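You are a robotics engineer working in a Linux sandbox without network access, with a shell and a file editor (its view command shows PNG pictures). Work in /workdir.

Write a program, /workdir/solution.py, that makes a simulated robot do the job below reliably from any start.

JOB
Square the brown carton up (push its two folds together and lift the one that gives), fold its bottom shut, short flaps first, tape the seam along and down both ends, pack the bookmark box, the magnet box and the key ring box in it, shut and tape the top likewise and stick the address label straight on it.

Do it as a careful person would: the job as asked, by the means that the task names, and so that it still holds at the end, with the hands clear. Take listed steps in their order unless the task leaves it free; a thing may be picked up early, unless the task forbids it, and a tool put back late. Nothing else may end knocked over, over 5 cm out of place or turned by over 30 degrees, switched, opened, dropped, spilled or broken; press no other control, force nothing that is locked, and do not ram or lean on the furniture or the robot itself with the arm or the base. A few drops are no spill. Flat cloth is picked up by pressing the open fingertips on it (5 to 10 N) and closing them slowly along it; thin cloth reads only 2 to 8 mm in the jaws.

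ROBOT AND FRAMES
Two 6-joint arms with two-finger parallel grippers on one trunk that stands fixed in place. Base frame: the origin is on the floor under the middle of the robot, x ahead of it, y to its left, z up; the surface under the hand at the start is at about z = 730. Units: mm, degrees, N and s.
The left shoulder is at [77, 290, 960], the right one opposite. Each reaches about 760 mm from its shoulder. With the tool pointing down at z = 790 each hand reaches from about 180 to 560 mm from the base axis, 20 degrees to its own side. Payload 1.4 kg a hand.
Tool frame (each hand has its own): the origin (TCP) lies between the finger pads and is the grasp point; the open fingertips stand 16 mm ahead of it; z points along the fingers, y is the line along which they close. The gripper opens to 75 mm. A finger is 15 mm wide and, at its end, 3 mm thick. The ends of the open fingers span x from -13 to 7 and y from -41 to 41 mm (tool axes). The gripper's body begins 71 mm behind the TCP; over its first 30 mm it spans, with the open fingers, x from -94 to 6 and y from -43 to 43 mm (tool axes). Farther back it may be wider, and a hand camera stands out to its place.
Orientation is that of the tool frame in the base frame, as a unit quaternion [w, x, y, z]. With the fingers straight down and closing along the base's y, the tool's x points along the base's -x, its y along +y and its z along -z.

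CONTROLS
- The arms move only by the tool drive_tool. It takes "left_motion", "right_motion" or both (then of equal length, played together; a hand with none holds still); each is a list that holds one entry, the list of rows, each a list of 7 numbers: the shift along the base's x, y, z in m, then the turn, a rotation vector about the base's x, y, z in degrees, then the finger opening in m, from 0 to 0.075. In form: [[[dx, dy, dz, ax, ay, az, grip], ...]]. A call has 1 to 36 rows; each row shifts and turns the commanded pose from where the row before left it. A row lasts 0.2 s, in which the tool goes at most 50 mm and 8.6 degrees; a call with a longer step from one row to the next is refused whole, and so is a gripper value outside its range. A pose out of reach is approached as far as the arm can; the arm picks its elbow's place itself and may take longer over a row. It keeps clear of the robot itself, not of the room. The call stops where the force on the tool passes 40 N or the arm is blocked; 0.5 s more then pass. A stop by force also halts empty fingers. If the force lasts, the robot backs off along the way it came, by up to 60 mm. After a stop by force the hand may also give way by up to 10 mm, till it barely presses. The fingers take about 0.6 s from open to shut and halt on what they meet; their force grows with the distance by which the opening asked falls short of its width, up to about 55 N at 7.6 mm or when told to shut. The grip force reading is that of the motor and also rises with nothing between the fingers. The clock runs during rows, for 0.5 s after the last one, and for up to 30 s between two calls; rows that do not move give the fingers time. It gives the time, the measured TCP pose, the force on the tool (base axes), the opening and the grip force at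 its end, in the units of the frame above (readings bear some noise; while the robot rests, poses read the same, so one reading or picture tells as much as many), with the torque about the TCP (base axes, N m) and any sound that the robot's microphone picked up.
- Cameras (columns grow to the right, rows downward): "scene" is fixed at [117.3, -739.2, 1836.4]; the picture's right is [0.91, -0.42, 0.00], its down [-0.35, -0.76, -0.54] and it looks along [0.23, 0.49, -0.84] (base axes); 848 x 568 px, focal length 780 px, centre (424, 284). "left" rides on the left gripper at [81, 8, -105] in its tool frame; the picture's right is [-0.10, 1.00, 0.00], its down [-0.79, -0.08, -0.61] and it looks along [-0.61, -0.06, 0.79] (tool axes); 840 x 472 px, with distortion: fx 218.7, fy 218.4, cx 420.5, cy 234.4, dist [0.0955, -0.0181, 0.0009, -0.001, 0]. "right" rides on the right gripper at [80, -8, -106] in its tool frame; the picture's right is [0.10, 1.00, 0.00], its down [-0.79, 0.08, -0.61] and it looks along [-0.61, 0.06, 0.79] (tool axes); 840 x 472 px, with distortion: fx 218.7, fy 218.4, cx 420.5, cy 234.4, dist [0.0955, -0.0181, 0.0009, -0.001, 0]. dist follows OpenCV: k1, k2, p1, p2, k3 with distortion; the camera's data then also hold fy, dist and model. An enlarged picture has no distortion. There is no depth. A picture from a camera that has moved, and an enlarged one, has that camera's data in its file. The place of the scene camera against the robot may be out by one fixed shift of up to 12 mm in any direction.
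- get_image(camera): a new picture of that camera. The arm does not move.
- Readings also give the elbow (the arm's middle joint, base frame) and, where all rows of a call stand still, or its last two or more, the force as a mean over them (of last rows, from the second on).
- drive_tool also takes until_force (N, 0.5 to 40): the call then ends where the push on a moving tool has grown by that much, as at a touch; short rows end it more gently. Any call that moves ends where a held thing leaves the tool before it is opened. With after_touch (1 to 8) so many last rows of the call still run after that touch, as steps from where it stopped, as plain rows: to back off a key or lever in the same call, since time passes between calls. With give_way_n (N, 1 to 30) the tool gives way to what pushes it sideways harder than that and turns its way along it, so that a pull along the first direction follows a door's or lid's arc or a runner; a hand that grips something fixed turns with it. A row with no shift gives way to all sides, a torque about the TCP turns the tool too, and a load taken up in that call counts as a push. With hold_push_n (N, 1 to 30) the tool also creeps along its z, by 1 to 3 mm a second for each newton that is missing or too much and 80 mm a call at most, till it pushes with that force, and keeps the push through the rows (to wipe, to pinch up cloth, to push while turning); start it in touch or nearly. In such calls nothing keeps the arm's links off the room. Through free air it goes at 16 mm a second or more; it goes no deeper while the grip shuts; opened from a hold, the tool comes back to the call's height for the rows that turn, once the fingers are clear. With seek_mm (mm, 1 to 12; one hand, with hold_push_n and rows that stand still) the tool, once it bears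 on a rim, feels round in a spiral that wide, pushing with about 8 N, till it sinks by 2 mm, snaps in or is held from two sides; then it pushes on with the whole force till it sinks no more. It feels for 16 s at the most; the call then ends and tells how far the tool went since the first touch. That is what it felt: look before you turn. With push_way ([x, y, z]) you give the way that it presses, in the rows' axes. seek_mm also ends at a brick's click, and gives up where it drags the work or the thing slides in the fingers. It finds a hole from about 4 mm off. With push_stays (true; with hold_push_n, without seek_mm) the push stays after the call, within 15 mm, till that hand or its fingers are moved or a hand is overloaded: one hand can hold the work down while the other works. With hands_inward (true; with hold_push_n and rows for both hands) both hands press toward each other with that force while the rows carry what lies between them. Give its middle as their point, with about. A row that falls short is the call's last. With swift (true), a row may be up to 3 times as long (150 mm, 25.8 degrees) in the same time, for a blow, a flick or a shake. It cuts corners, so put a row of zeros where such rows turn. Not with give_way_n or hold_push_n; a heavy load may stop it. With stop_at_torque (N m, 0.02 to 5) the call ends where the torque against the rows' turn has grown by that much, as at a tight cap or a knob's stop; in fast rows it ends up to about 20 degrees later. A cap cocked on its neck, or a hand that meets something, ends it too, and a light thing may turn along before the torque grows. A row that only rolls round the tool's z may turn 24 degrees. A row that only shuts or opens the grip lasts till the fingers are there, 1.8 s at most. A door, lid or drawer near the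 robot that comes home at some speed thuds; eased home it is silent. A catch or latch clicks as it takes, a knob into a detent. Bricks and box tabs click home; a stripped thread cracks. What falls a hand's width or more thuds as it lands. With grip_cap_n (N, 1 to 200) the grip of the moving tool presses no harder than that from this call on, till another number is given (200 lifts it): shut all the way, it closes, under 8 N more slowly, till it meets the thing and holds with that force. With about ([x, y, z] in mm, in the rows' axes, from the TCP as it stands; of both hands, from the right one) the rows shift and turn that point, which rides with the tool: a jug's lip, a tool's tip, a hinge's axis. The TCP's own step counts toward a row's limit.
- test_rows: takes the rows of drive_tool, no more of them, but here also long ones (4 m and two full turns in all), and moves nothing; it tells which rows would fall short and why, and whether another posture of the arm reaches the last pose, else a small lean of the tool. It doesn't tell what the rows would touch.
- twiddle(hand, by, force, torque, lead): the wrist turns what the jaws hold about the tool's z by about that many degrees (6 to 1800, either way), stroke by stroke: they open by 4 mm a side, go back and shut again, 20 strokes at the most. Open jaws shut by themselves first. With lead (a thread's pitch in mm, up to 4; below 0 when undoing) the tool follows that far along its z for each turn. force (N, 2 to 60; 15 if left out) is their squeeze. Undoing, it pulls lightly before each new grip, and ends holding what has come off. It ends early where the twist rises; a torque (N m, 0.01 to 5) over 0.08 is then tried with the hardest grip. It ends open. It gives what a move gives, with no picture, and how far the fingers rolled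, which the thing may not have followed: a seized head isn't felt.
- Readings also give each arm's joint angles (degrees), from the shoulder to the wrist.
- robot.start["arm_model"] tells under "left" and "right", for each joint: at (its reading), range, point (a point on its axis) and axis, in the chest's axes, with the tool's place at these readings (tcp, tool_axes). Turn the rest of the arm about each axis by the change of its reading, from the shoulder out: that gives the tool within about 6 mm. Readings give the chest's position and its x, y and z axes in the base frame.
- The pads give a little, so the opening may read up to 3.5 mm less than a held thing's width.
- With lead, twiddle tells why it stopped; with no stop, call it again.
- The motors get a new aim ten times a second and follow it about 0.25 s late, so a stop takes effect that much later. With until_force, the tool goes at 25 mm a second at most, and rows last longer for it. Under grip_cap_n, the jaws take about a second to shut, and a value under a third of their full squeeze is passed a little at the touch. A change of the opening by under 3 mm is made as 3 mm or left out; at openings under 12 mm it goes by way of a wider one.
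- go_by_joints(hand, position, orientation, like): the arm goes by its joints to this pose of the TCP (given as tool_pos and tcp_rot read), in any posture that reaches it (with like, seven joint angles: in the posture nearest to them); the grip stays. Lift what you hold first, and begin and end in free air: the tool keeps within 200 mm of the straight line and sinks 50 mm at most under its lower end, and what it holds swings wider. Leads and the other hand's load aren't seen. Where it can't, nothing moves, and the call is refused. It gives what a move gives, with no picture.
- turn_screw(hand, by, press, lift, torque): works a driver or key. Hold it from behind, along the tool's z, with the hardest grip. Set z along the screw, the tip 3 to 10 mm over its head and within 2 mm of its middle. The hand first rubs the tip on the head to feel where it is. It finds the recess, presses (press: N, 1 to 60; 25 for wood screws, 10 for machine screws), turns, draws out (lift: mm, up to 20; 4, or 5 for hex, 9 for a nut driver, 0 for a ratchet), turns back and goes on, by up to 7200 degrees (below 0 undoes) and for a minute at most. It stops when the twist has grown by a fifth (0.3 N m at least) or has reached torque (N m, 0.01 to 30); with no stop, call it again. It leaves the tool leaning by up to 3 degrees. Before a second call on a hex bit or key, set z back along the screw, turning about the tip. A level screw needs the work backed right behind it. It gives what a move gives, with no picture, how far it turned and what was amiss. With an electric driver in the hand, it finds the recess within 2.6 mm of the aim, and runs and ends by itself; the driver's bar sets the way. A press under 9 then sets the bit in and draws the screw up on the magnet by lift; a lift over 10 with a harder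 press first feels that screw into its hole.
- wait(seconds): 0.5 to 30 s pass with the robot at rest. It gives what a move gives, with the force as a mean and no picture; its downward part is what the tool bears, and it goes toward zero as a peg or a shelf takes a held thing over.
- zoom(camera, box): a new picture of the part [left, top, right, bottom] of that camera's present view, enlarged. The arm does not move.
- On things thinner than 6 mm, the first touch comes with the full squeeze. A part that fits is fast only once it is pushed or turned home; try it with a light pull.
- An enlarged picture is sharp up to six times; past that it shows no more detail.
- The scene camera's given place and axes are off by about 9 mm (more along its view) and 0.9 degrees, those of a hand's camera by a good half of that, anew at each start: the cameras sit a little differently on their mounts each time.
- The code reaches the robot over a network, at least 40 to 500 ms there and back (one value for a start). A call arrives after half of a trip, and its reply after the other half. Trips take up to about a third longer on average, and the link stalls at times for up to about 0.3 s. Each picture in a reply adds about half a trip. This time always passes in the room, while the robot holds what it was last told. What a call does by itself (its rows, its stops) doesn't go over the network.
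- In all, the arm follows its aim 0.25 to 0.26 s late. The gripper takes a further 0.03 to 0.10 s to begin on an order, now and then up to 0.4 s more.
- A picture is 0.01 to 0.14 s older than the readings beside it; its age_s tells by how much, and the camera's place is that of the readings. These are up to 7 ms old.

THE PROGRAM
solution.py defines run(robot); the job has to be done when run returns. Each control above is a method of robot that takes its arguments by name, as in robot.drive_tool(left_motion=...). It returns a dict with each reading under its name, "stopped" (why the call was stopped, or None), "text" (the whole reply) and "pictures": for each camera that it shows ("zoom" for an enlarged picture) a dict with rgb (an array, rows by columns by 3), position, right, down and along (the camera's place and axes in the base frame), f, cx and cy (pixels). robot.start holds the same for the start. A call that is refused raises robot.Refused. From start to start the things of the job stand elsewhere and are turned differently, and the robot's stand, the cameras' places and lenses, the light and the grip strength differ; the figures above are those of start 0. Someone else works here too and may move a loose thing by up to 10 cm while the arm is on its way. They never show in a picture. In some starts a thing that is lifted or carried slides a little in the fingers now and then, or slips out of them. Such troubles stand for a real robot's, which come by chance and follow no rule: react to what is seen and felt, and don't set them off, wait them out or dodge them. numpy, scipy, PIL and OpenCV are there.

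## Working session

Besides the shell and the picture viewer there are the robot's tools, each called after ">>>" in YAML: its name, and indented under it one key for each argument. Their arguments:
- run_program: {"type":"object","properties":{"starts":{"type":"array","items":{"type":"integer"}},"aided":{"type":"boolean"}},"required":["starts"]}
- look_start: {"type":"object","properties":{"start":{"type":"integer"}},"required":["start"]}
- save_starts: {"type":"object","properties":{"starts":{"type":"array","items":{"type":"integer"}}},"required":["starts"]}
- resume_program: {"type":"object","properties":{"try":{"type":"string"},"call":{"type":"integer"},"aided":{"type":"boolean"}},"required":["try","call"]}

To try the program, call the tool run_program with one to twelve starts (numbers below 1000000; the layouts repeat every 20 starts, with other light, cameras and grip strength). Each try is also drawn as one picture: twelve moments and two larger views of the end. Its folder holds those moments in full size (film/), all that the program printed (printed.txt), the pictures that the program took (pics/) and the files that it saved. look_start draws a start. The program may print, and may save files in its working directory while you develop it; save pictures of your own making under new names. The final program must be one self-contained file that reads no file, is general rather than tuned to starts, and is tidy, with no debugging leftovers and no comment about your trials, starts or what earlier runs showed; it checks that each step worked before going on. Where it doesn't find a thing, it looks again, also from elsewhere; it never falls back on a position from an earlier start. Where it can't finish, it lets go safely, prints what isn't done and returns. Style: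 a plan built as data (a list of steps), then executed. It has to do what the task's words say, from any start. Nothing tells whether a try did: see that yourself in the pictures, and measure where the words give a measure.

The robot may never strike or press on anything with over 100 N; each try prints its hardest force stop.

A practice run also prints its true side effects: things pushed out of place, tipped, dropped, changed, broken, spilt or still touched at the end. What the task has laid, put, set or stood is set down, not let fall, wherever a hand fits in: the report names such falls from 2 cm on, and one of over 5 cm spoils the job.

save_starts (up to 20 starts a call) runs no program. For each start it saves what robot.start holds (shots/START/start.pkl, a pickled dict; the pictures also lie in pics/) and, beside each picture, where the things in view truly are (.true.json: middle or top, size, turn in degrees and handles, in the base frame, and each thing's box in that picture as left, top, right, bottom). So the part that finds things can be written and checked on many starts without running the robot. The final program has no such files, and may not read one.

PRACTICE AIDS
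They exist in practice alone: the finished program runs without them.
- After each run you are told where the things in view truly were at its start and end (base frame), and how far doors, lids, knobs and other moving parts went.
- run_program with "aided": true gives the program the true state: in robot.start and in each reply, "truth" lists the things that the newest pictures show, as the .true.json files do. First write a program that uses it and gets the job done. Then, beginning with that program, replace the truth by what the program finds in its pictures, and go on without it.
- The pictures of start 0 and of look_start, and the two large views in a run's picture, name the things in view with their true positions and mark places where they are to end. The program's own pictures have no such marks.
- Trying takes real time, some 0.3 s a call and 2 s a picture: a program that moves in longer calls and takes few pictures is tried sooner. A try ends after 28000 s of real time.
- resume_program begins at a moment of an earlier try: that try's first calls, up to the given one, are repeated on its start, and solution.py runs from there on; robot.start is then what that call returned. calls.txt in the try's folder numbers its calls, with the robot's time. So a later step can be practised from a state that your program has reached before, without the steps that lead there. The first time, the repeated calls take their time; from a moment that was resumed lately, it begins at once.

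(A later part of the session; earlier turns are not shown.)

```bash
cd /workdir; wc -l fin/*.py; cat fin/h_open.py
```

```text
   243 fin/a_geometry.py
   426 fin/b_rig.py
   240 fin/c_sight.py
   319 fin/d_things.py
   252 fin/e_find.py
   259 fin/f_job.py
   216 fin/g_clear.py
   332 fin/h_open.py
   249 fin/i_fold.py
   154 fin/j_tape.py
   145 fin/k_turn.py
    98 fin/l_pack.py
   113 fin/m_label.py
   105 fin/z_plan.py
  3151 total


# ---------------------------------------------------------------- opening the flat carton and standing it up

LOOSE_SHEAR = 8.5  # from here on, pushing the folds together opens the carton
OVER_SHEAR = 130  # card springs back: so far past square is the carton bent
OPEN_SHEAR = 64  # about where it then comes to rest
DRAG_FORCE = 8


def carton_ease(job, moments, places, floor):
    """The margin of some work on the carton, which meanwhile takes up these places."""
    least = job.rig.ease(moments, [CARTON], floor)
    for place in places:
        if least > floor:
            least = min(least, job.space(place, CARTON, overhang=25))
    return least


def between(a, b, count):
    """Places on the way from one place of a thing to another, which is the last."""
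    return [b.placed(a.centre + (b.centre - a.centre) * share, a.yaw + wrap(b.yaw - a.yaw) * share)
            for share in np.arange(1, count + 1) / count]


def swung(shear):
    """How far the lying carton's right fold has come from where it lay flat."""
    c, s = cos_sin(shear)
    return vec(0, 160 * (1 - c), 160 * s)


def best_tilt(job, moments, floor=-math.inf, tilts=(0, 12, 24, 36), enough=20):
    """How far a hand is best tilted forward for some moments on the carton, and the margin."""
    return best(tilts, lambda tilt, low: job.rig.ease(moments(tilt), [CARTON], max(low, floor)), enough)


def layer_hold(carton, tilt):
    """The fingertips before the open end, from where they go in to hold the lower layer down."""
    turn = rz(carton.yaw)
    return tip_at(carton.left_fold() + turn @ (-144, -125, 0), turn @ ry(-tilt) @ leaning(-90))


def hold_moments(carton, tilt):
    return [{LEFT: layer_hold(carton, tilt).moved(rz(carton.yaw) @ shift)} for shift in ((0, 0, 5), (0, 0, 50), (20, 0, 8))]


def hold_tilt(job, carton, floor=-math.inf):
    tilt, margin = best_tilt(job, partial(hold_moments, carton), floor, (27, 21, 15, 9), 6)
    return tilt, min(margin, tilt - 5)


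def fold_stop(carton, tilt):
    turn = rz(carton.yaw)
    return tip_at(carton.left_fold() + turn @ (-0.4 * tilt, 10, 0), turn @ rx(-30) @ leaning(0, tilt))


def stop_moments(carton, tilt):
    return [{LEFT: fold_stop(carton, tilt).moved(shift)} for shift in ((0, 0, 0), (0, 25, 15), (0, 0, 70))]


def fold_push(carton, tilt, shear, shift=(0, 0, 0), press=0.0):
    """The right fold between the fingertips: the upper one lies on top, the lower one pushes."""
    c, s = cos_sin(max(shear, 50))
    place = vec(0, -382 + 20 + 16.7 * c / s, 6) + swung(shear) + shift
    turn = rz(carton.yaw)
    return tip_at(carton.left_fold() + turn @ place, turn @ rx(40) @ leaning(0, tilt), 26.0, TIP + (0, 13, 0)).pushing(-press * UP)


def fold_lift(carton, tilt):
    """The same hand just beside the flat carton, from where it hooks the right fold near the end that is held down."""
    return fold_push(carton, tilt, FLAT_SHEAR, (-80, -11, 0))


def lift_moments(carton, tilt):
    return [{RIGHT: fold_lift(carton, tilt).moved(shift)} for shift in ((0, 0, 4), (0, -12, 60), (0, 50, 95))]


def push_moments(carton, tilt):
    return [{RIGHT: fold_push(carton, tilt, shear, shift)} for shear, shift in ((10, (0, -30, 5)), (OVER_SHEAR, (0, 0, 0)), (OPEN_SHEAR, (0, -30, 60)))]


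def opening_ease(job, carton, stand, floor):
    """The margin for opening the carton where it lies, and for raising it from there to where it is to stand."""
    tips = [layer_hold(carton, 0).point, fold_stop(carton, 0).point]
    least = min(-2 * job.things["table"].overhang(tips) - 10, job.space(carton, CARTON),
                job.space(carton.sheared(112), CARTON) - 10)
    if least > floor:
        least = min(least, hold_tilt(job, carton, floor)[1])
    for moments in (lift_moments, stop_moments, push_moments):
        if least > floor:
            least = min(least, best_tilt(job, partial(moments, carton), floor)[1])
    if least > floor:
        ways = raisings(carton.sheared(OPEN_SHEAR), stand, few=True)
        least = min(least, best(ways, lambda way, low: raising_ease(job, way, max(low, floor)), least)[1])
    return least


def drag_tip(carton, hand, depth, tilt, inward):
    point = (carton.at(depth, 80 * SIDE[hand], 52.7) if carton.upright
             else at_height(carton.at(0, 115 * SIDE[hand], depth), TABLE_Z + 7))
    return tip_at(point, leaning(-inward * SIDE[hand], tilt))


def drag(job, target):
    """Slides the flat or the shut carton over the table under two fingertips."""
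    rig = job.rig

    def score(hand, touch, floor):
        moments = [{hand: drag_tip(place, hand, *touch).up(up)} for place in (job.carton, target) for up in (5, 50)]
        return rig.ease(moments, [CARTON], floor)

    def tips(place, up=0):
        return {hand: drag_tip(place, hand, *touches[hand]).up(up) for hand in HANDS}

    options = nearest_first(both_ways(45, 2), (15, 0, 30, 40, -12), (10, 45, 80))
    touches = {hand: choose(options, partial(score, hand), "slide the carton", enough=15) for hand in HANDS}
    job.approach(CARTON, tips(job.carton, 50))
    rig.move(tips(job.carton, 30))
    rig.settle(*HANDS)
    level = {hand: rig.feel_down(hand, 45, 5).point[2] for hand in HANDS}

    def pressed(place):
        return {hand: aim.up(level[hand] - aim.point[2]).pushing(-DRAG_FORCE * UP) for hand, aim in tips(place).items()}

    rig.move(*map(pressed, [job.carton, *(slide_way(job, target) or [target])]), speed=10)
    for _ in range(2):
        for hand in HANDS:
            rig[hand].correct(0.9, UP)
        rig.move(pressed(target))
    for hand in HANDS:
        rig[hand].trim = np.zeros(6)
    job.carton = target if target.upright else target.sheared(FLAT_SHEAR)
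    rig.move(tips(target), tips(target, 50))
    if not job.glance(CARTON, HANDS, spans={"x": 21, "y": 21}):
        job.find(CARTON, RIGHT)


def slide_way(job, target):
    """Places on a free way for the carton, or None."""
    tight = min(6, *(job.space(place, CARTON, overhang=90) - 2 for place in (job.carton, target)))
    for back in (0, 25, 50):
        middle = between(job.carton, target, 2)[0].varied("x", -back)
        way = between(job.carton, middle, 3) + between(middle, target, 3)
        if all(job.space(place, CARTON, overhang=90) > tight for place in way):
            return way
    return None


def lay_ready(job):
    """Slides the flat carton to where both hands can open it, unless it lies there."""
    stand = next(standing_places(job, OPEN_SHEAR))

    def score(place, floor):
        least = opening_ease(job, place, stand, max(floor, -5))
        return least if least <= max(floor, -5) or slide_way(job, place) else -5

    for _ in range(3):
        margin = opening_ease(job, job.carton, stand, -5)
        if margin > (3 if job.carton.shear < LOOSE_SHEAR else -2):
            return
        spots = nearest_first(both_ways(8, 10), both_ways(20, 5), both_ways(4, 3))
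        target = choose((job.carton.placed(vec(420 + x, -170 + y, 0), yaw) for x, y, yaw in spots), score,
                        "open the carton", enough=18, least=-2)
        if margin > max(-2, opening_ease(job, target, stand, -5) - 4):
            return
        drag(job, target)


def prise(job):
    """Loosens the flat carton's creases by lifting its right fold a little."""
    rig = job.rig
    tilts = hold_tilt(job, job.carton)[0], best_tilt(job, partial(lift_moments, job.carton))[0]

    def above(height):
        return {LEFT: layer_hold(job.carton, tilts[0]).up(height), RIGHT: fold_lift(job.carton, tilts[1]).up(height)}

    job.approach(CARTON, above(50), ["shear"])
    turn = rz(job.carton.yaw)
    rig.move(above(15))
    rig.settle(*HANDS)
    holder = rig.feel_down(LEFT, 30)
    for height in (7, 4):
        rig.move(*({LEFT: holder.moved(turn @ shift)} for shift in ((0, 0, height), (22, 0, height), (24, 0, 0))), speed=4, loose=True)
        if rig[LEFT].here().point[2] < holder.point[2] + 6.5:
            break
        rig.move(*({LEFT: holder.moved(turn @ shift)} for shift in ((22, 0, 14), (-3, 0, 14), (0, 0, 0))), speed=6, loose=True)
    else:
        raise Trouble("the fingertips do not get between the carton's layers")
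    lifter = rig.feel_down(RIGHT, 30).up(3)
    rig.move({LEFT: holder.moved(turn @ (24, 0, 2)).pushing(-12 * UP), RIGHT: lifter}, speed=4)
    for reach in (18, 25, 32, 39):
        rig.move({RIGHT: lifter.moved(turn @ (0, reach, 0))}, speed=3, loose=True)
        lag = (rig[RIGHT].aim.point - rig[RIGHT].here().point) @ turn[:, 1]
        if lag > 5:
            break
    lifter = lifter.moved(turn @ (0, reach - lag, 0))
    rig.move(*({RIGHT: lifter.moved(turn @ (swung(shear) + (-3, 10, 0)))} for shear in range(0, 36, 5)), speed=6, loose=True)
    rig.move(*({RIGHT: lifter.moved(turn @ (swung(shear) + (-3, 5, 0)))} for shear in range(30, 9, -5)), speed=8, loose=True)
    rig.move(*({RIGHT: lifter.moved(turn @ shift)} for shift in ((0, -12, 15), (0, -32, 22), (0, -38, 60))), speed=8, loose=True)
    rig.move(*({LEFT: holder.moved(turn @ shift)} for shift in ((22, 0, 7), (-5, 0, 7), (0, 0, 50))), speed=8)
    job.carton = job.carton.sheared(9)
    if not job.glance(CARTON, HANDS, spans={"shear": 6}):
        job.find(CARTON, RIGHT, spans={"shear": 6})


def push_folds(job):
    """Pushes the two folds together, lifting the right one, and bends the carton past square."""
    rig = job.rig
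    stop_tilt, tilt = (best_tilt(job, partial(moments, job.carton))[0] for moments in (stop_moments, push_moments))
    job.approach(CARTON, {LEFT: fold_stop(job.carton, stop_tilt).up(70),
                          RIGHT: fold_push(job.carton, tilt, job.carton.shear, (0, -30, 60))}, ["shear"])
    carton, first = job.carton, max(job.carton.shear, 5)
    beside = fold_push(carton, tilt, first, (0, -30, 5))
    rig.move({LEFT: fold_stop(carton, stop_tilt).up(15), RIGHT: beside.up(15)}, {RIGHT: beside})
    rig.settle(*HANDS)
    stop = rig.feel_down(LEFT, 30)
    rig.move({LEFT: stop.pushing(-3 * UP)})
    if not rig.move({RIGHT: beside.moved(rz(carton.yaw) @ (0, 58, 0))}, speed=5, touch=6):
        raise Trouble("the carton's folds are not caught between the hands")
    carton = carton.placed(carton.centre + rz(carton.yaw) @ (0, (rig[RIGHT].aim.tcp - beside.tcp) @ rz(carton.yaw)[:, 1] - 38, 0), carton.yaw)
    fold, way = partial(fold_push, carton, tilt), []
    for shear in np.linspace(first, 88, 7):
        way.append({RIGHT: fold(shear, (0, np.interp(shear, (10, 30, 88), (13, 14, 5)), np.interp(shear, (10, 30), (4, 2))))})
        rig.move(way[-1], speed=8, loose=True)
        if norm(rig[RIGHT].here().point - rig[RIGHT].aim.point) > 30:
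            rig.move(*way[::-1], {RIGHT: beside}, speed=12, loose=True)
            raise Trouble("the carton's folds do not give")
    unloaded = rig[RIGHT].read("contact_force")[2]
    rig.move({RIGHT: fold(88, (0, 5, 0), 11)}, speed=5, loose=True)
    if rig[RIGHT].read("contact_force")[2] > unloaded + 5:
        rig.move({LEFT: stop.moved((0, 12, 5))}, speed=4)
        rig.move({LEFT: stop.moved((0, 25, 15))}, {LEFT: stop.moved((0, 25, 100))}, {LEFT: stop.moved((-20, 120, 170))})
        for shear, press in ((100, 10), (111, 8), (121, 6), (OVER_SHEAR, 6), (118, 6), (105, 8), (88, 9), (75, 8)):
            if shear < 90 or job.space(carton.sheared(shear), CARTON, overhang=90) > 10:
                rig.move({RIGHT: fold(shear, (0, 5, 0), press)}, speed=8, loose=True)
    rig.move({RIGHT: fold(OPEN_SHEAR, (0, 0, 0), 4)}, {RIGHT: fold(OPEN_SHEAR - 6, (0, -16, 10))}, speed=8, loose=True)
    rig.move({RIGHT: fold(OPEN_SHEAR, (0, -30, 60)), LEFT: rig[LEFT].aim.up(40)}, loose=True)
    job.carton = carton.sheared(OPEN_SHEAR)


def square_up(job):
    if job.carton.shear < 40:
        for _ in range(4):
            lay_ready(job)
            if job.carton.shear >= LOOSE_SHEAR:
                break
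            prise(job)
        else:
            raise Trouble("the carton's creases have not loosened")
        push_folds(job)
    job.find(CARTON, LEFT, ["shear"], {"shear": 30, "x": 28, "y": 42, "yaw": 12})
    if job.carton.shear < 40:
        raise Trouble("the carton has not opened")


# -- raising it by its upper flap

RAISING = ((0, 0, 0), (10, 0, 2), (20, 0, 5), (30, 0, 10), (45, 0, 22), (60, 0.2, 30), (75, 0.6, 30), (90, 1, 20))


def standing_places(job, shear):
    """Free places for the carton to be raised to, from where both hands can take it."""
    upright = Carton(vec(0, 0, 0), np.eye(3), shear).resting()
    for x, y in nearest_first(both_ways(20, 5), both_ways(30, 3)):
        place = upright.placed(vec(380 + x, -90 + y, 0), 35 - 0.8 * max(shear - 68, 0))
        if carton_ease(job, [over_shorts(place), short_pinch(place)], [place], 15) > 15:
            yield place
    raise Trouble("there is no room to stand the carton")


def raising(carton, stand, along, skew, dip, side):
    """The places of a carton that is raised onto its far end, each with the aim of the hand on its upper flap."""
    start = carton.on_flap("far", 0, 48, along)
    pin = (start - carton.centre) @ carton.rotation
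    end, way = stand.at(*pin), []
    for tilt, share, lift in RAISING:
        turn = rz(carton.yaw + wrap(stand.yaw - carton.yaw, -60 * (side < 0)) * share)
        place = replace(carton, rotation=turn @ ry(tilt - 90)).resting()
        point = at_height(start + (end - start) * tilt / 90, place.at(*pin)[2] + lift)
        way.append((replace(place, centre=point - place.rotation @ pin),
                    Aim(point, turn @ ry(max(tilt, dip)) @ sideways(skew, 0, side), 0.0)))
    return way


def raisings(carton, stand, few=False):
    pinches = itertools.product(*(((20, 35), (30, 60), (-30, -60)) if few else ((20, 28, 35, 45), (30, 60, 0), (-45, -30, -65, -15))))
    return (raising(carton, stand, along, skew, dip, 1) for dip, along, skew in pinches)


def before_flap(aim):
    return aim.back(65).up(10).gripping(62.0)


def off_flap(place, aim):
    turn = rz(place.yaw)
    return Aim(aim.tcp + 37 * UP, turn @ ry(-15) @ turn.T @ aim.rotation, 40.0)


def raising_ease(job, way, floor, hand=LEFT):
    (lying, first), last = way[0], way[-1]
    moments = [{hand: before_flap(first)}, {hand: first.gripping(50.0), "at": lying}, {hand: off_flap(*last)}]
    return carton_ease(job, moments + [{hand: aim} for _, aim in way[1:]], [place for place, _ in way[3::2]], floor)


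def raise_carton(job, hand, ways):
    """Stands the lying carton on its far end; ways gives the options for a carton."""
    rig = job.rig

    def chosen():
        return choose(ways(job.carton), lambda way, floor: raising_ease(job, way, floor, hand), "stand the carton up", enough=14)

    job.park(OTHER[hand])
    job.approach(CARTON, {hand: before_flap(chosen()[0][1])}, ["shear", "far"])
    places, aims = zip(*chosen())
    rig.move({hand: aims[0].back(55).gripping(62.0)})
    rig.settle(hand)
    rig.move({hand: aims[0].gripping(62.0)}, {hand: aims[0].gripping(45.0)}, speed=15)
    rig.grip([hand], 0.0, 7)
    rig.move(*({hand: aim} for aim in aims[1:4]), speed=9)
    rig.move(*({hand: aim} for aim in aims[4:]), speed=15, grip_cap_n=30)
    rig.move({hand: aims[-1].up(-18)}, speed=4)
    job.carton = places[-1].resting()
    rig.grip([hand], 40.0)
    rig.move({hand: off_flap(places[-1], aims[-1])}, loose=True)


def stand_up(job):
    """Stands the carton on its top flaps, so that its bottom is up."""
    if not job.carton.upright:
        stands = list(itertools.islice(standing_places(job, job.carton.shear), 4))
        raise_carton(job, LEFT, lambda carton: (way for stand in stands for way in raisings(carton, stand)))
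    job.find(CARTON, RIGHT, SIDES, {"x": 21, "y": 21, "yaw": 12, "shear": 12})
```

```bash
cd /workdir; cat dev/bld; ls dev; for r in 003 004 005; do echo == $r; ls runs | grep ^$r; done
```

```text
#!/usr/bin/env python3
"""bld final | bld [from=RUN:STEP] [stop=STEP] [tries=N] [dev files]"""
import sys,glob,zlib,base64,os,py_compile
src=''.join(open(f).read() for f in sorted(glob.glob('/workdir/fin/[a-z]_*.py'))); o=dict(a.split('=') for a in sys.argv[1:] if '=' in a)
if sys.argv[1:]!=['final']:
    src+='\n\n'
    if 'from' in o:
        r,k=o['from'].split(':'); d=glob.glob(f'/workdir/runs/{r}' if '_' in r else f'/workdir/runs/{r}*')[0]; f=glob.glob(f'{d}/state{int(k):02d}_*.pkl')[0]; call=int(f[:-4].split('_')[-1])
        src+=f'RESUME=({int(k)},{base64.b64encode(zlib.compress(open(f,"rb").read()))!r},{call})\n'; print('resume',os.path.basename(d),call)
    if 'stop' in o: src+=f'STOP={o["stop"]}\n'
    if 'tries' in o: src+=f'DEV_TRIES={o["tries"]}\n'
    for f in ['hook.py']+[a for a in sys.argv[1:] if '=' not in a]: src+=open('/workdir/dev/'+f).read()
open('/workdir/solution.py','w').write(src); py_compile.compile('/workdir/solution.py',doraise=True)
G
L
R
S
T
Z
a1.py
a2.py
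a3.py
an.py
ba.py
ba2.py
ba3.py
ba4.py
bld
c1.py
c10.py
c11.py
c2.py
c3.py
c4.py
c5.py
c6.py
c7.py
c8.py
c9.py
cam.py
dry
dry2
dry3.py
e1.py
e2.py
e3.py
e4.py
ed.py
ends.py
g1.py
g10.py
g11.py
g12.py
g13.py
g14.py
g15.py
g16.py
g2.py
g3.py
g4.py
g5.py
g6.py
g7.py
g8.py
g9.py
h1.py
hdr.py
hook.py
k1.py
k10.py
k11.py
k12.py
k13.py
k14.py
k2.py
k3.py
k4.py
k5.py
k6.py
k7.py
k8.py
k9.py
kin.py
lay.py
lib.py
mk
mont.py
off.py
op.py
p1.py
p2.py
p3.py
p4.py
p5.py
p6.py
pr.py
q1.py
q2.py
q3.py
s1.py
sf.py
st.py
sv.py
t1.py
t10.py
t11.py
t12.py
t13.py
t14.py
t15.py
t16.py
t17.py
t18.py
t19.py
t2.py
t20.py
t21.py
t22.py
t23.py
t24.py
t25.py
t26.py
t27.py
t28.py
t29.py
t3.py
t30.py
t31.py
t32.py
t33.py
t34.py
t4.py
t5.py
t6.py
t7.py
t8.py
t9.py
top.py
tp.py
tr.py
u.py
v1.py
v2.py
why.py
== 003
003_start10
== 004
004_start10
== 005
005_start10
```

```bash
cd /workdir; cat dev/t3.py dev/t4.py dev/t5.py | head -120; for r in 003 004 005; do echo == $r; cut -c1-200 runs/${r}_start10/printed.txt | head -40; done
```

```text
def run(robot):
    b=Bot(robot); b.look('left');b.look('right')
    RL=tool(-90,30); RR=Rx(15)@tool(0)
    tip=V(3,0,16)
    A=V(400,-10,730); C=V(400,-390,730)
    pl=A+[0,22,0]-RL@tip; pr=C+[0,-15,0]-RR@tip
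    b.go(dict(left=(pl+[0,0,150],RL,60),right=(pr+[0,0,150],RR,0)),dict(left=(pl+[0,0,15],),right=(pr+[0,0,15],)),tag='over')
    for h in H:
        b.go({h:(b.cmd[h][0]+[0,0,-30],)},v=4,until_force=4,tag='touch')
        b.go({h:(b.cmd[h][0]+[0,0,1.5],)})
    b.go(dict(left=(b.cmd['left'][0]+[0,-18,0],)),v=4,tag='left in')
    b.go(dict(right=(b.cmd['right'][0]+[0,40,0],)),v=2,until_force=6,tag='right in')
    p0=b.cmd['right'][0]
    for th in (5,10,15,25,40,60,80,95,110):
        t=np.radians(th); 
        b.go(dict(right=(p0+[0,160*(1-np.cos(t))+3,160*np.sin(t)],Rx(15-min(25,max(0,th-50)*.5))@tool(0))),v=6,tag=f'th{th}')
        if th in (15,60,110): b.look()
    b.go(dict(right=(b.cmd['right'][0]+[0,-120,30],)),v=10,tag='release')
    b.look()
    b.wait(3); b.show('w'); b.wait(10); b.show('w')
def run(robot):
    b=Bot(robot); b.look('left');b.look('right')
    tip=V(3,0,16)
    first=True
    for tl,tr,hl,hr in [(28,22,2,8),(12,12,2,4),(28,-3,2,3)]:
        c=np.array(b.truth['brown carton']['centre']); print('CFG',tl,tr,hl,hr,c)
        R={'left':Rx(-tl)@tool(0),'right':Rx(tr)@tool(0)}
        P={'left':V(c[0],c[1]+110+12,730),'right':V(c[0]-3,c[1]-270-12,730)}
        P={h:P[h]-R[h]@tip for h in H}
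        if first: b.go({h:(P[h]+[0,0,150],R[h],0) for h in H}); first=False
        b.go({h:(P[h]+[0,0,15],R[h],0) for h in H})
        for h in H:
            b.go({h:(b.cmd[h][0]+[0,0,-30],)},v=4,until_force=4)
            P[h][2]=b.pose(h)[0][2]+(hl if h=='left' else hr)+0.5
            b.go({h:(P[h].copy(),)})
        P['left'][1]-=10; P['right'][1]+=10
        def step(F,dz=0):
            b.go({h:loaded(h,P[h]+[0,sg*F*.3,dz*(sg>0)],R[h],[0,sg*F,0]) for h,sg in (('left',-1),('right',1))},dict(n=2),v=4,tag=f'F{F}')
            print('    ',[rotvec(R[h]@b.pose(h)[1].T) for h in H],b.truth['left wall']['now'])
        for F in (0,8,16,24,30):
            step(F)
            if b.truth['left wall']['now']>4: break
        for dz in (8,20): step(F,dz)
        if b.truth['left wall']['now']>4: break
        step(5,0)
        b.go({h:(b.pose(h)[0]+[0,sg*10,0],R[h]) for h,sg in (('left',1),('right',-1))},v=8)
        b.go({h:(b.cmd[h][0]+[0,0,30],) for h in H})
    b.look()
def run(robot):
    b=Bot(robot)
    b.go(dict(right=(V(400,-200,800),tool(0),0)))
    for R in (tool(0),tool(30,20,60)):
        b.go(dict(right=(V(400,-200,775),R,0)))
        b.go(dict(right=(V(400,-200,740),R,0)),v=4,until_force=4)
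        p=b.cmd['right'][0]+[0,0,-7]
        b.go(dict(right=(p,)),tag='p')
        for d in ([8,0,0],[-8,0,0],[0,12,0],[0,-12,0],[0,0,0]):
            b.go(dict(right=(p+d,),n=2),dict(n=2),tag='p')
        for a in ([5,0,0],[-5,0,0],[0,5,0],[0,-5,0],[0,0,6],[0,0,-6]):
            b.go(dict(right=(p,rv(a)@R),n=2),dict(n=2),tag='p')
== 003
start 0.0 None [270.5, 453.1, 996.9] [289.4, -164.4, 1000.8] [-0.004, -0.003, 1.0, 0.001] [-1.2, -0.6, -0.2] ['scene', 'right', 'left'] True
still 1.0 None [270.5, 453.2, 996.9] [289.4, -164.4, 1000.8] [-0.004, -0.003, 1.0, 0.001] [-0.3, -0.2, 0.5] [] True
still 2.1 None [270.5, 453.2, 996.9] [289.4, -164.4, 1000.8] [-0.004, -0.003, 1.0, 0.001] [-0.2, -0.9, -0.1] [] True
still 3.2 None [270.5, 453.2, 996.9] [289.4, -164.4, 1000.8] [-0.004, -0.003, 1.0, 0.001] [-0.9, 0.5, -0.8] [] True
time_s: 3.2
left_tool_pos: [270.5, 453.2, 996.9]
left_tcp_rot: [-0.001, -0.002, 1.0, 0.005]
left_contact_force: [0.1, -0.2, -0.3]
left_mean force: [-0.11, 0.22, -0.31]
left_torque: [-0.02, -0.02, -0.01]
left_finger_gap: 74.9
left_finger_force: 0.1
left_joint angles: [-30.8, 5.3, 0.0, 95.2, 79.2, 90.5, -30.6]
left_elbow: [98.0, 323.0, 1223.1]
right_tool_pos: [289.4, -164.4, 1000.8]
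right_tcp_rot: [-0.004, -0.003, 1.0, 0.001]
right_contact_force: [-0.9, 0.5, -0.8]
right_mean force: [-0.27, 0.13, -0.33]
right_torque: [0.02, 0.02, 0.01]
right_finger_gap: 74.9
right_finger_force: 0.0
right_joint angles: [26.3, 7.6, 0.0, 91.7, 80.9, 89.7, 26.0]
right_elbow: [109.2, -276.0, 1222.0]
right joints allow a turn about the tool's z of: [90.0, -150.0]
chest position: [-0.0, -0.1, 959.9]
chest axes: [[1.0, 0.0, 0.0], [0.0, 1.0, 0.0], [0.0, 0.0, 1.0]]
fwd 4.2 None [270.5, 453.2, 996.9] [338.3, -165.3, 981.5] [-0.005, 0.0, 1.0, 0.0] [-1.5, 0.0, -0.3] [] True
fwd 5.3 None [270.5, 453.2, 996.9] [387.5, -164.6, 961.4] [-0.006, 0.0, 1.0, -0.001] [-2.0, -0.8, -0.5] [] True
fwd 6.4 None [270.5, 453.2, 996.9] [439.3, -163.4, 940.6] [-0.003, 0.0, 1.0, 0.001] [-2.1, -0.1, -0.5] [] True
fwd 7.5 None [270.5, 453.2, 996.9] [480.1, -164.3, 924.0] [0.002, 0.003, 1.0, 0.0] [-2.7, -1.3, -1.2] [] True
still 8.5 None [270.5, 453.2, 996.9] [480.2, -164.2, 924.0] [0.003, 0.003, 1.0, 0.001] [-2.5, -1.0, -0.7] [] True
still 9.6 None [270.5, 453.2, 996.9] [480.2, -164.2, 924.0] [0.003, 0.003, 1.0, 0.001] [-2.7, -0.3, -0.8] [] True
still 10.6 None [270.5, 453.2, 996.9] [480.2, -164.2, 924.0] [0.003, 0.003, 1.0, 0.001] [-2.9, -1.3, -0.3] [] True
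back 11.7 None [270.5, 453.2, 996.9] [429.7, -165.7, 942.6] [-0.002, -0.004, 1.0, 0.001] [1.6, 0.8, 0.4] [] True
back 12.7 None [270.5, 453.2, 996.9] [379.8, -164.9, 961.5] [-0.002, -0.004, 1.0, 0.001] [2.3, 1.0, 0.4] [] True
back 13.7 None [270.5, 453.2, 996.9] [331.3, -164.6, 982.3] [0.002, -0.004, 1.0, 0.003] [0.2, 0.0, 1.1] [] True
back 14.8 None [270.5, 453.2, 996.9] [281.4, -163.9, 1003.0] [0.001, -0.004, 1.0, 0.003] [1.7, 0.4, 0.3] [] True
small 15.6 None [270.5, 453.2, 996.9] [281.8, -164.0, 1003.5] [0.0, -0.003, 1.0, 0.003] [1.0, 0.7, 0.9] [] True
small 16.5 None [270.5, 453.2, 996.9] [283.0, -164.0, 1003.3] [0.0, -0.002, 1.0, 0.003] [-0.9, -0.4, -1.0] [] True
small 17.3 None [270.5, 453.2, 996.9] [284.9, -164.4, 1003.2] [0.0, -0.001, 1.0, 0.003] [-1.2, -0.2, -0.7] [] True
== 004
y 17.745353490615486
[ 399.5 -270.2  999.3] [0.33, 0.09, 0.814, -0.468]
[ 399.7 -269.4  999.4] [0.331, 0.09, 0.814, -0.468]
x 20.605733811636128
[ 400.1 -270.2 1000.5] [-0.074, -0.528, 0.642, -0.552]
[ 400.2 -270.4 1000.4] [-0.074, -0.527, 0.642, -0.552]
-x 16.387426647023403
[ 399.9 -270.6  999.1] [0.652, 0.53, 0.542, 0.009]
[ 400.2 -269.3 1000.3] [0.652, 0.531, 0.542, 0.012]
== 005
#3 over t=6 L[400.   18.4 763.5] F[-0.1  0.7  0.6] g60 R[ 398.9 -411.3  762.6] F[-1.6  0.8  3.3] g60 in[355.0, -120.0, 813.0] y-90 w2 b:0,-0,0,0 t:0,-0,?,0
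  >> touch 4 stopped in row 6 (left hand): the force on the tool changed by as much as was asked; the commanded pose now lies on the row's line, as far along as the tool got
#4 touch t=8 L[399.3  18.  748.3] F[-0.9  1.6  0.5] g60 in[355.0, -120.0, 813.0] y-90 w2 b:0,-0,0,0 t:0,-0,?,0
  >> touch 6 stopped in row 3 (right hand): the force on the tool changed by as much as was asked; the commanded pose now lies on the row's line, as far along as the tool got
#6 touch t=10 R[ 398.4 -407.7  762.1] F[0.5 0.6 0.7] g60 in[355.0, -120.0, 813.0] y-90 w2 b:0,-0,0,0 t:0,-0,?,0
#8 left in t=12 L[400.1   0.5 749.9] F[-1.7  0.4  0.6] g60 in[355.0, -120.0, 813.0] y-90 w2 b:0,-0,0,0 t:0,-0,0,0
#9 right in t=17 R[ 397.4 -370.8  762.9] F[ 1.5 -1.3 -1.7] g60 in[355.0, -120.0, 813.0] y-90 w2 b:0,-0,0,0 t:0,-0,0,0
#11 th5 t=18 R[ 399.2 -366.7  776.4] F[ 1.3 -0.5 -0.9] g60 in[355.0, -120.0, 813.0] y-90 w2 b:0,-0,0,0 t:0,-0,0,0
#12 th10 t=20 R[ 398.3 -365.1  789.9] F[ 0.3 -0.2 -0.3] g60 in[355.0, -120.0, 813.0] y-90 w2 b:0,-0,0,0 t:0,-0,0,0
#13 th15 t=21 R[ 399.3 -362.7  803.4] F[ 0.7 -1.2 -0.5] g60 in[355.0, -120.0, 813.0] y-90 w2 b:0,-0,0,0 t:0,-0,0,0
#15 th25 t=23 R[ 398.6 -352.9  829.6] F[ 1.4 -1.3  0.1] g60 in[355.0, -120.0, 813.0] y-90 w2 b:0,-0,0,0 t:0,-0,0,0
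#16 th40 t=25 R[ 398.6 -331.1  864.6] F[ 0.6 -0.4 -0.7] g60 in[355.0, -120.0, 813.0] y-90 w2 b:0,-0,0,0 t:0,-0,0,0
#17 th60 t=28 R[ 399.2 -287.5  900.5] F[ 1.2  0.3 -1.5] g60 in[355.0, -120.0, 813.0] y-90 w2 b:0,-0,0,0 t:0,-0,0,0
#19 th80 t=30 R[ 399.1 -235.1  920.7] F[ 0.3  0.5 -0.1] g60 in[355.0, -120.0, 813.0] y-90 w2 b:0,-0,0,0 t:0,-0,0,0
#20 th95 t=32 R[ 398.5 -193.3  923. ] F[-0.8 -0.8  0.2] g60 in[355.0, -120.0, 813.0] y-90 w2 b:0,-0,0,0 t:0,-0,0,0
#21 th110 t=34 R[ 398.  -152.4  914.1] F[-0.2 -0.5  0.4] g60 in[355.0, -120.0, 813.0] y-90 w2 b:0,-0,0,0 t:0,-0,0,0
#23 release t=38 R[ 399.  -270.9  942.4] F[1.9 0.3 0.5] g60 in[355.0, -120.0, 813.0] y-90 w2 b:0,-0,0,0 t:0,-0,0,0
#25 w t=42 L[400.2   0.5 750. ] F[-1.1  1.4  0.7] g60 R[ 399.  -270.9  942.3] F[0.5 0.2 0.4] g60 in[355.0, -120.0, 813.0] y-90 w2 b:0,-0,0,0 t:0,-0,0,0
#26 w t=52 L[400.2   0.5 750. ] F[-1.2  1.   1.1] g60 R[ 399.  -270.9  942.3] F[0.6 0.4 0. ] g60 in[355.0, -120.0, 813.0] y-90 w2 b:0,-0,0,0 t:0,-0,0,0
```

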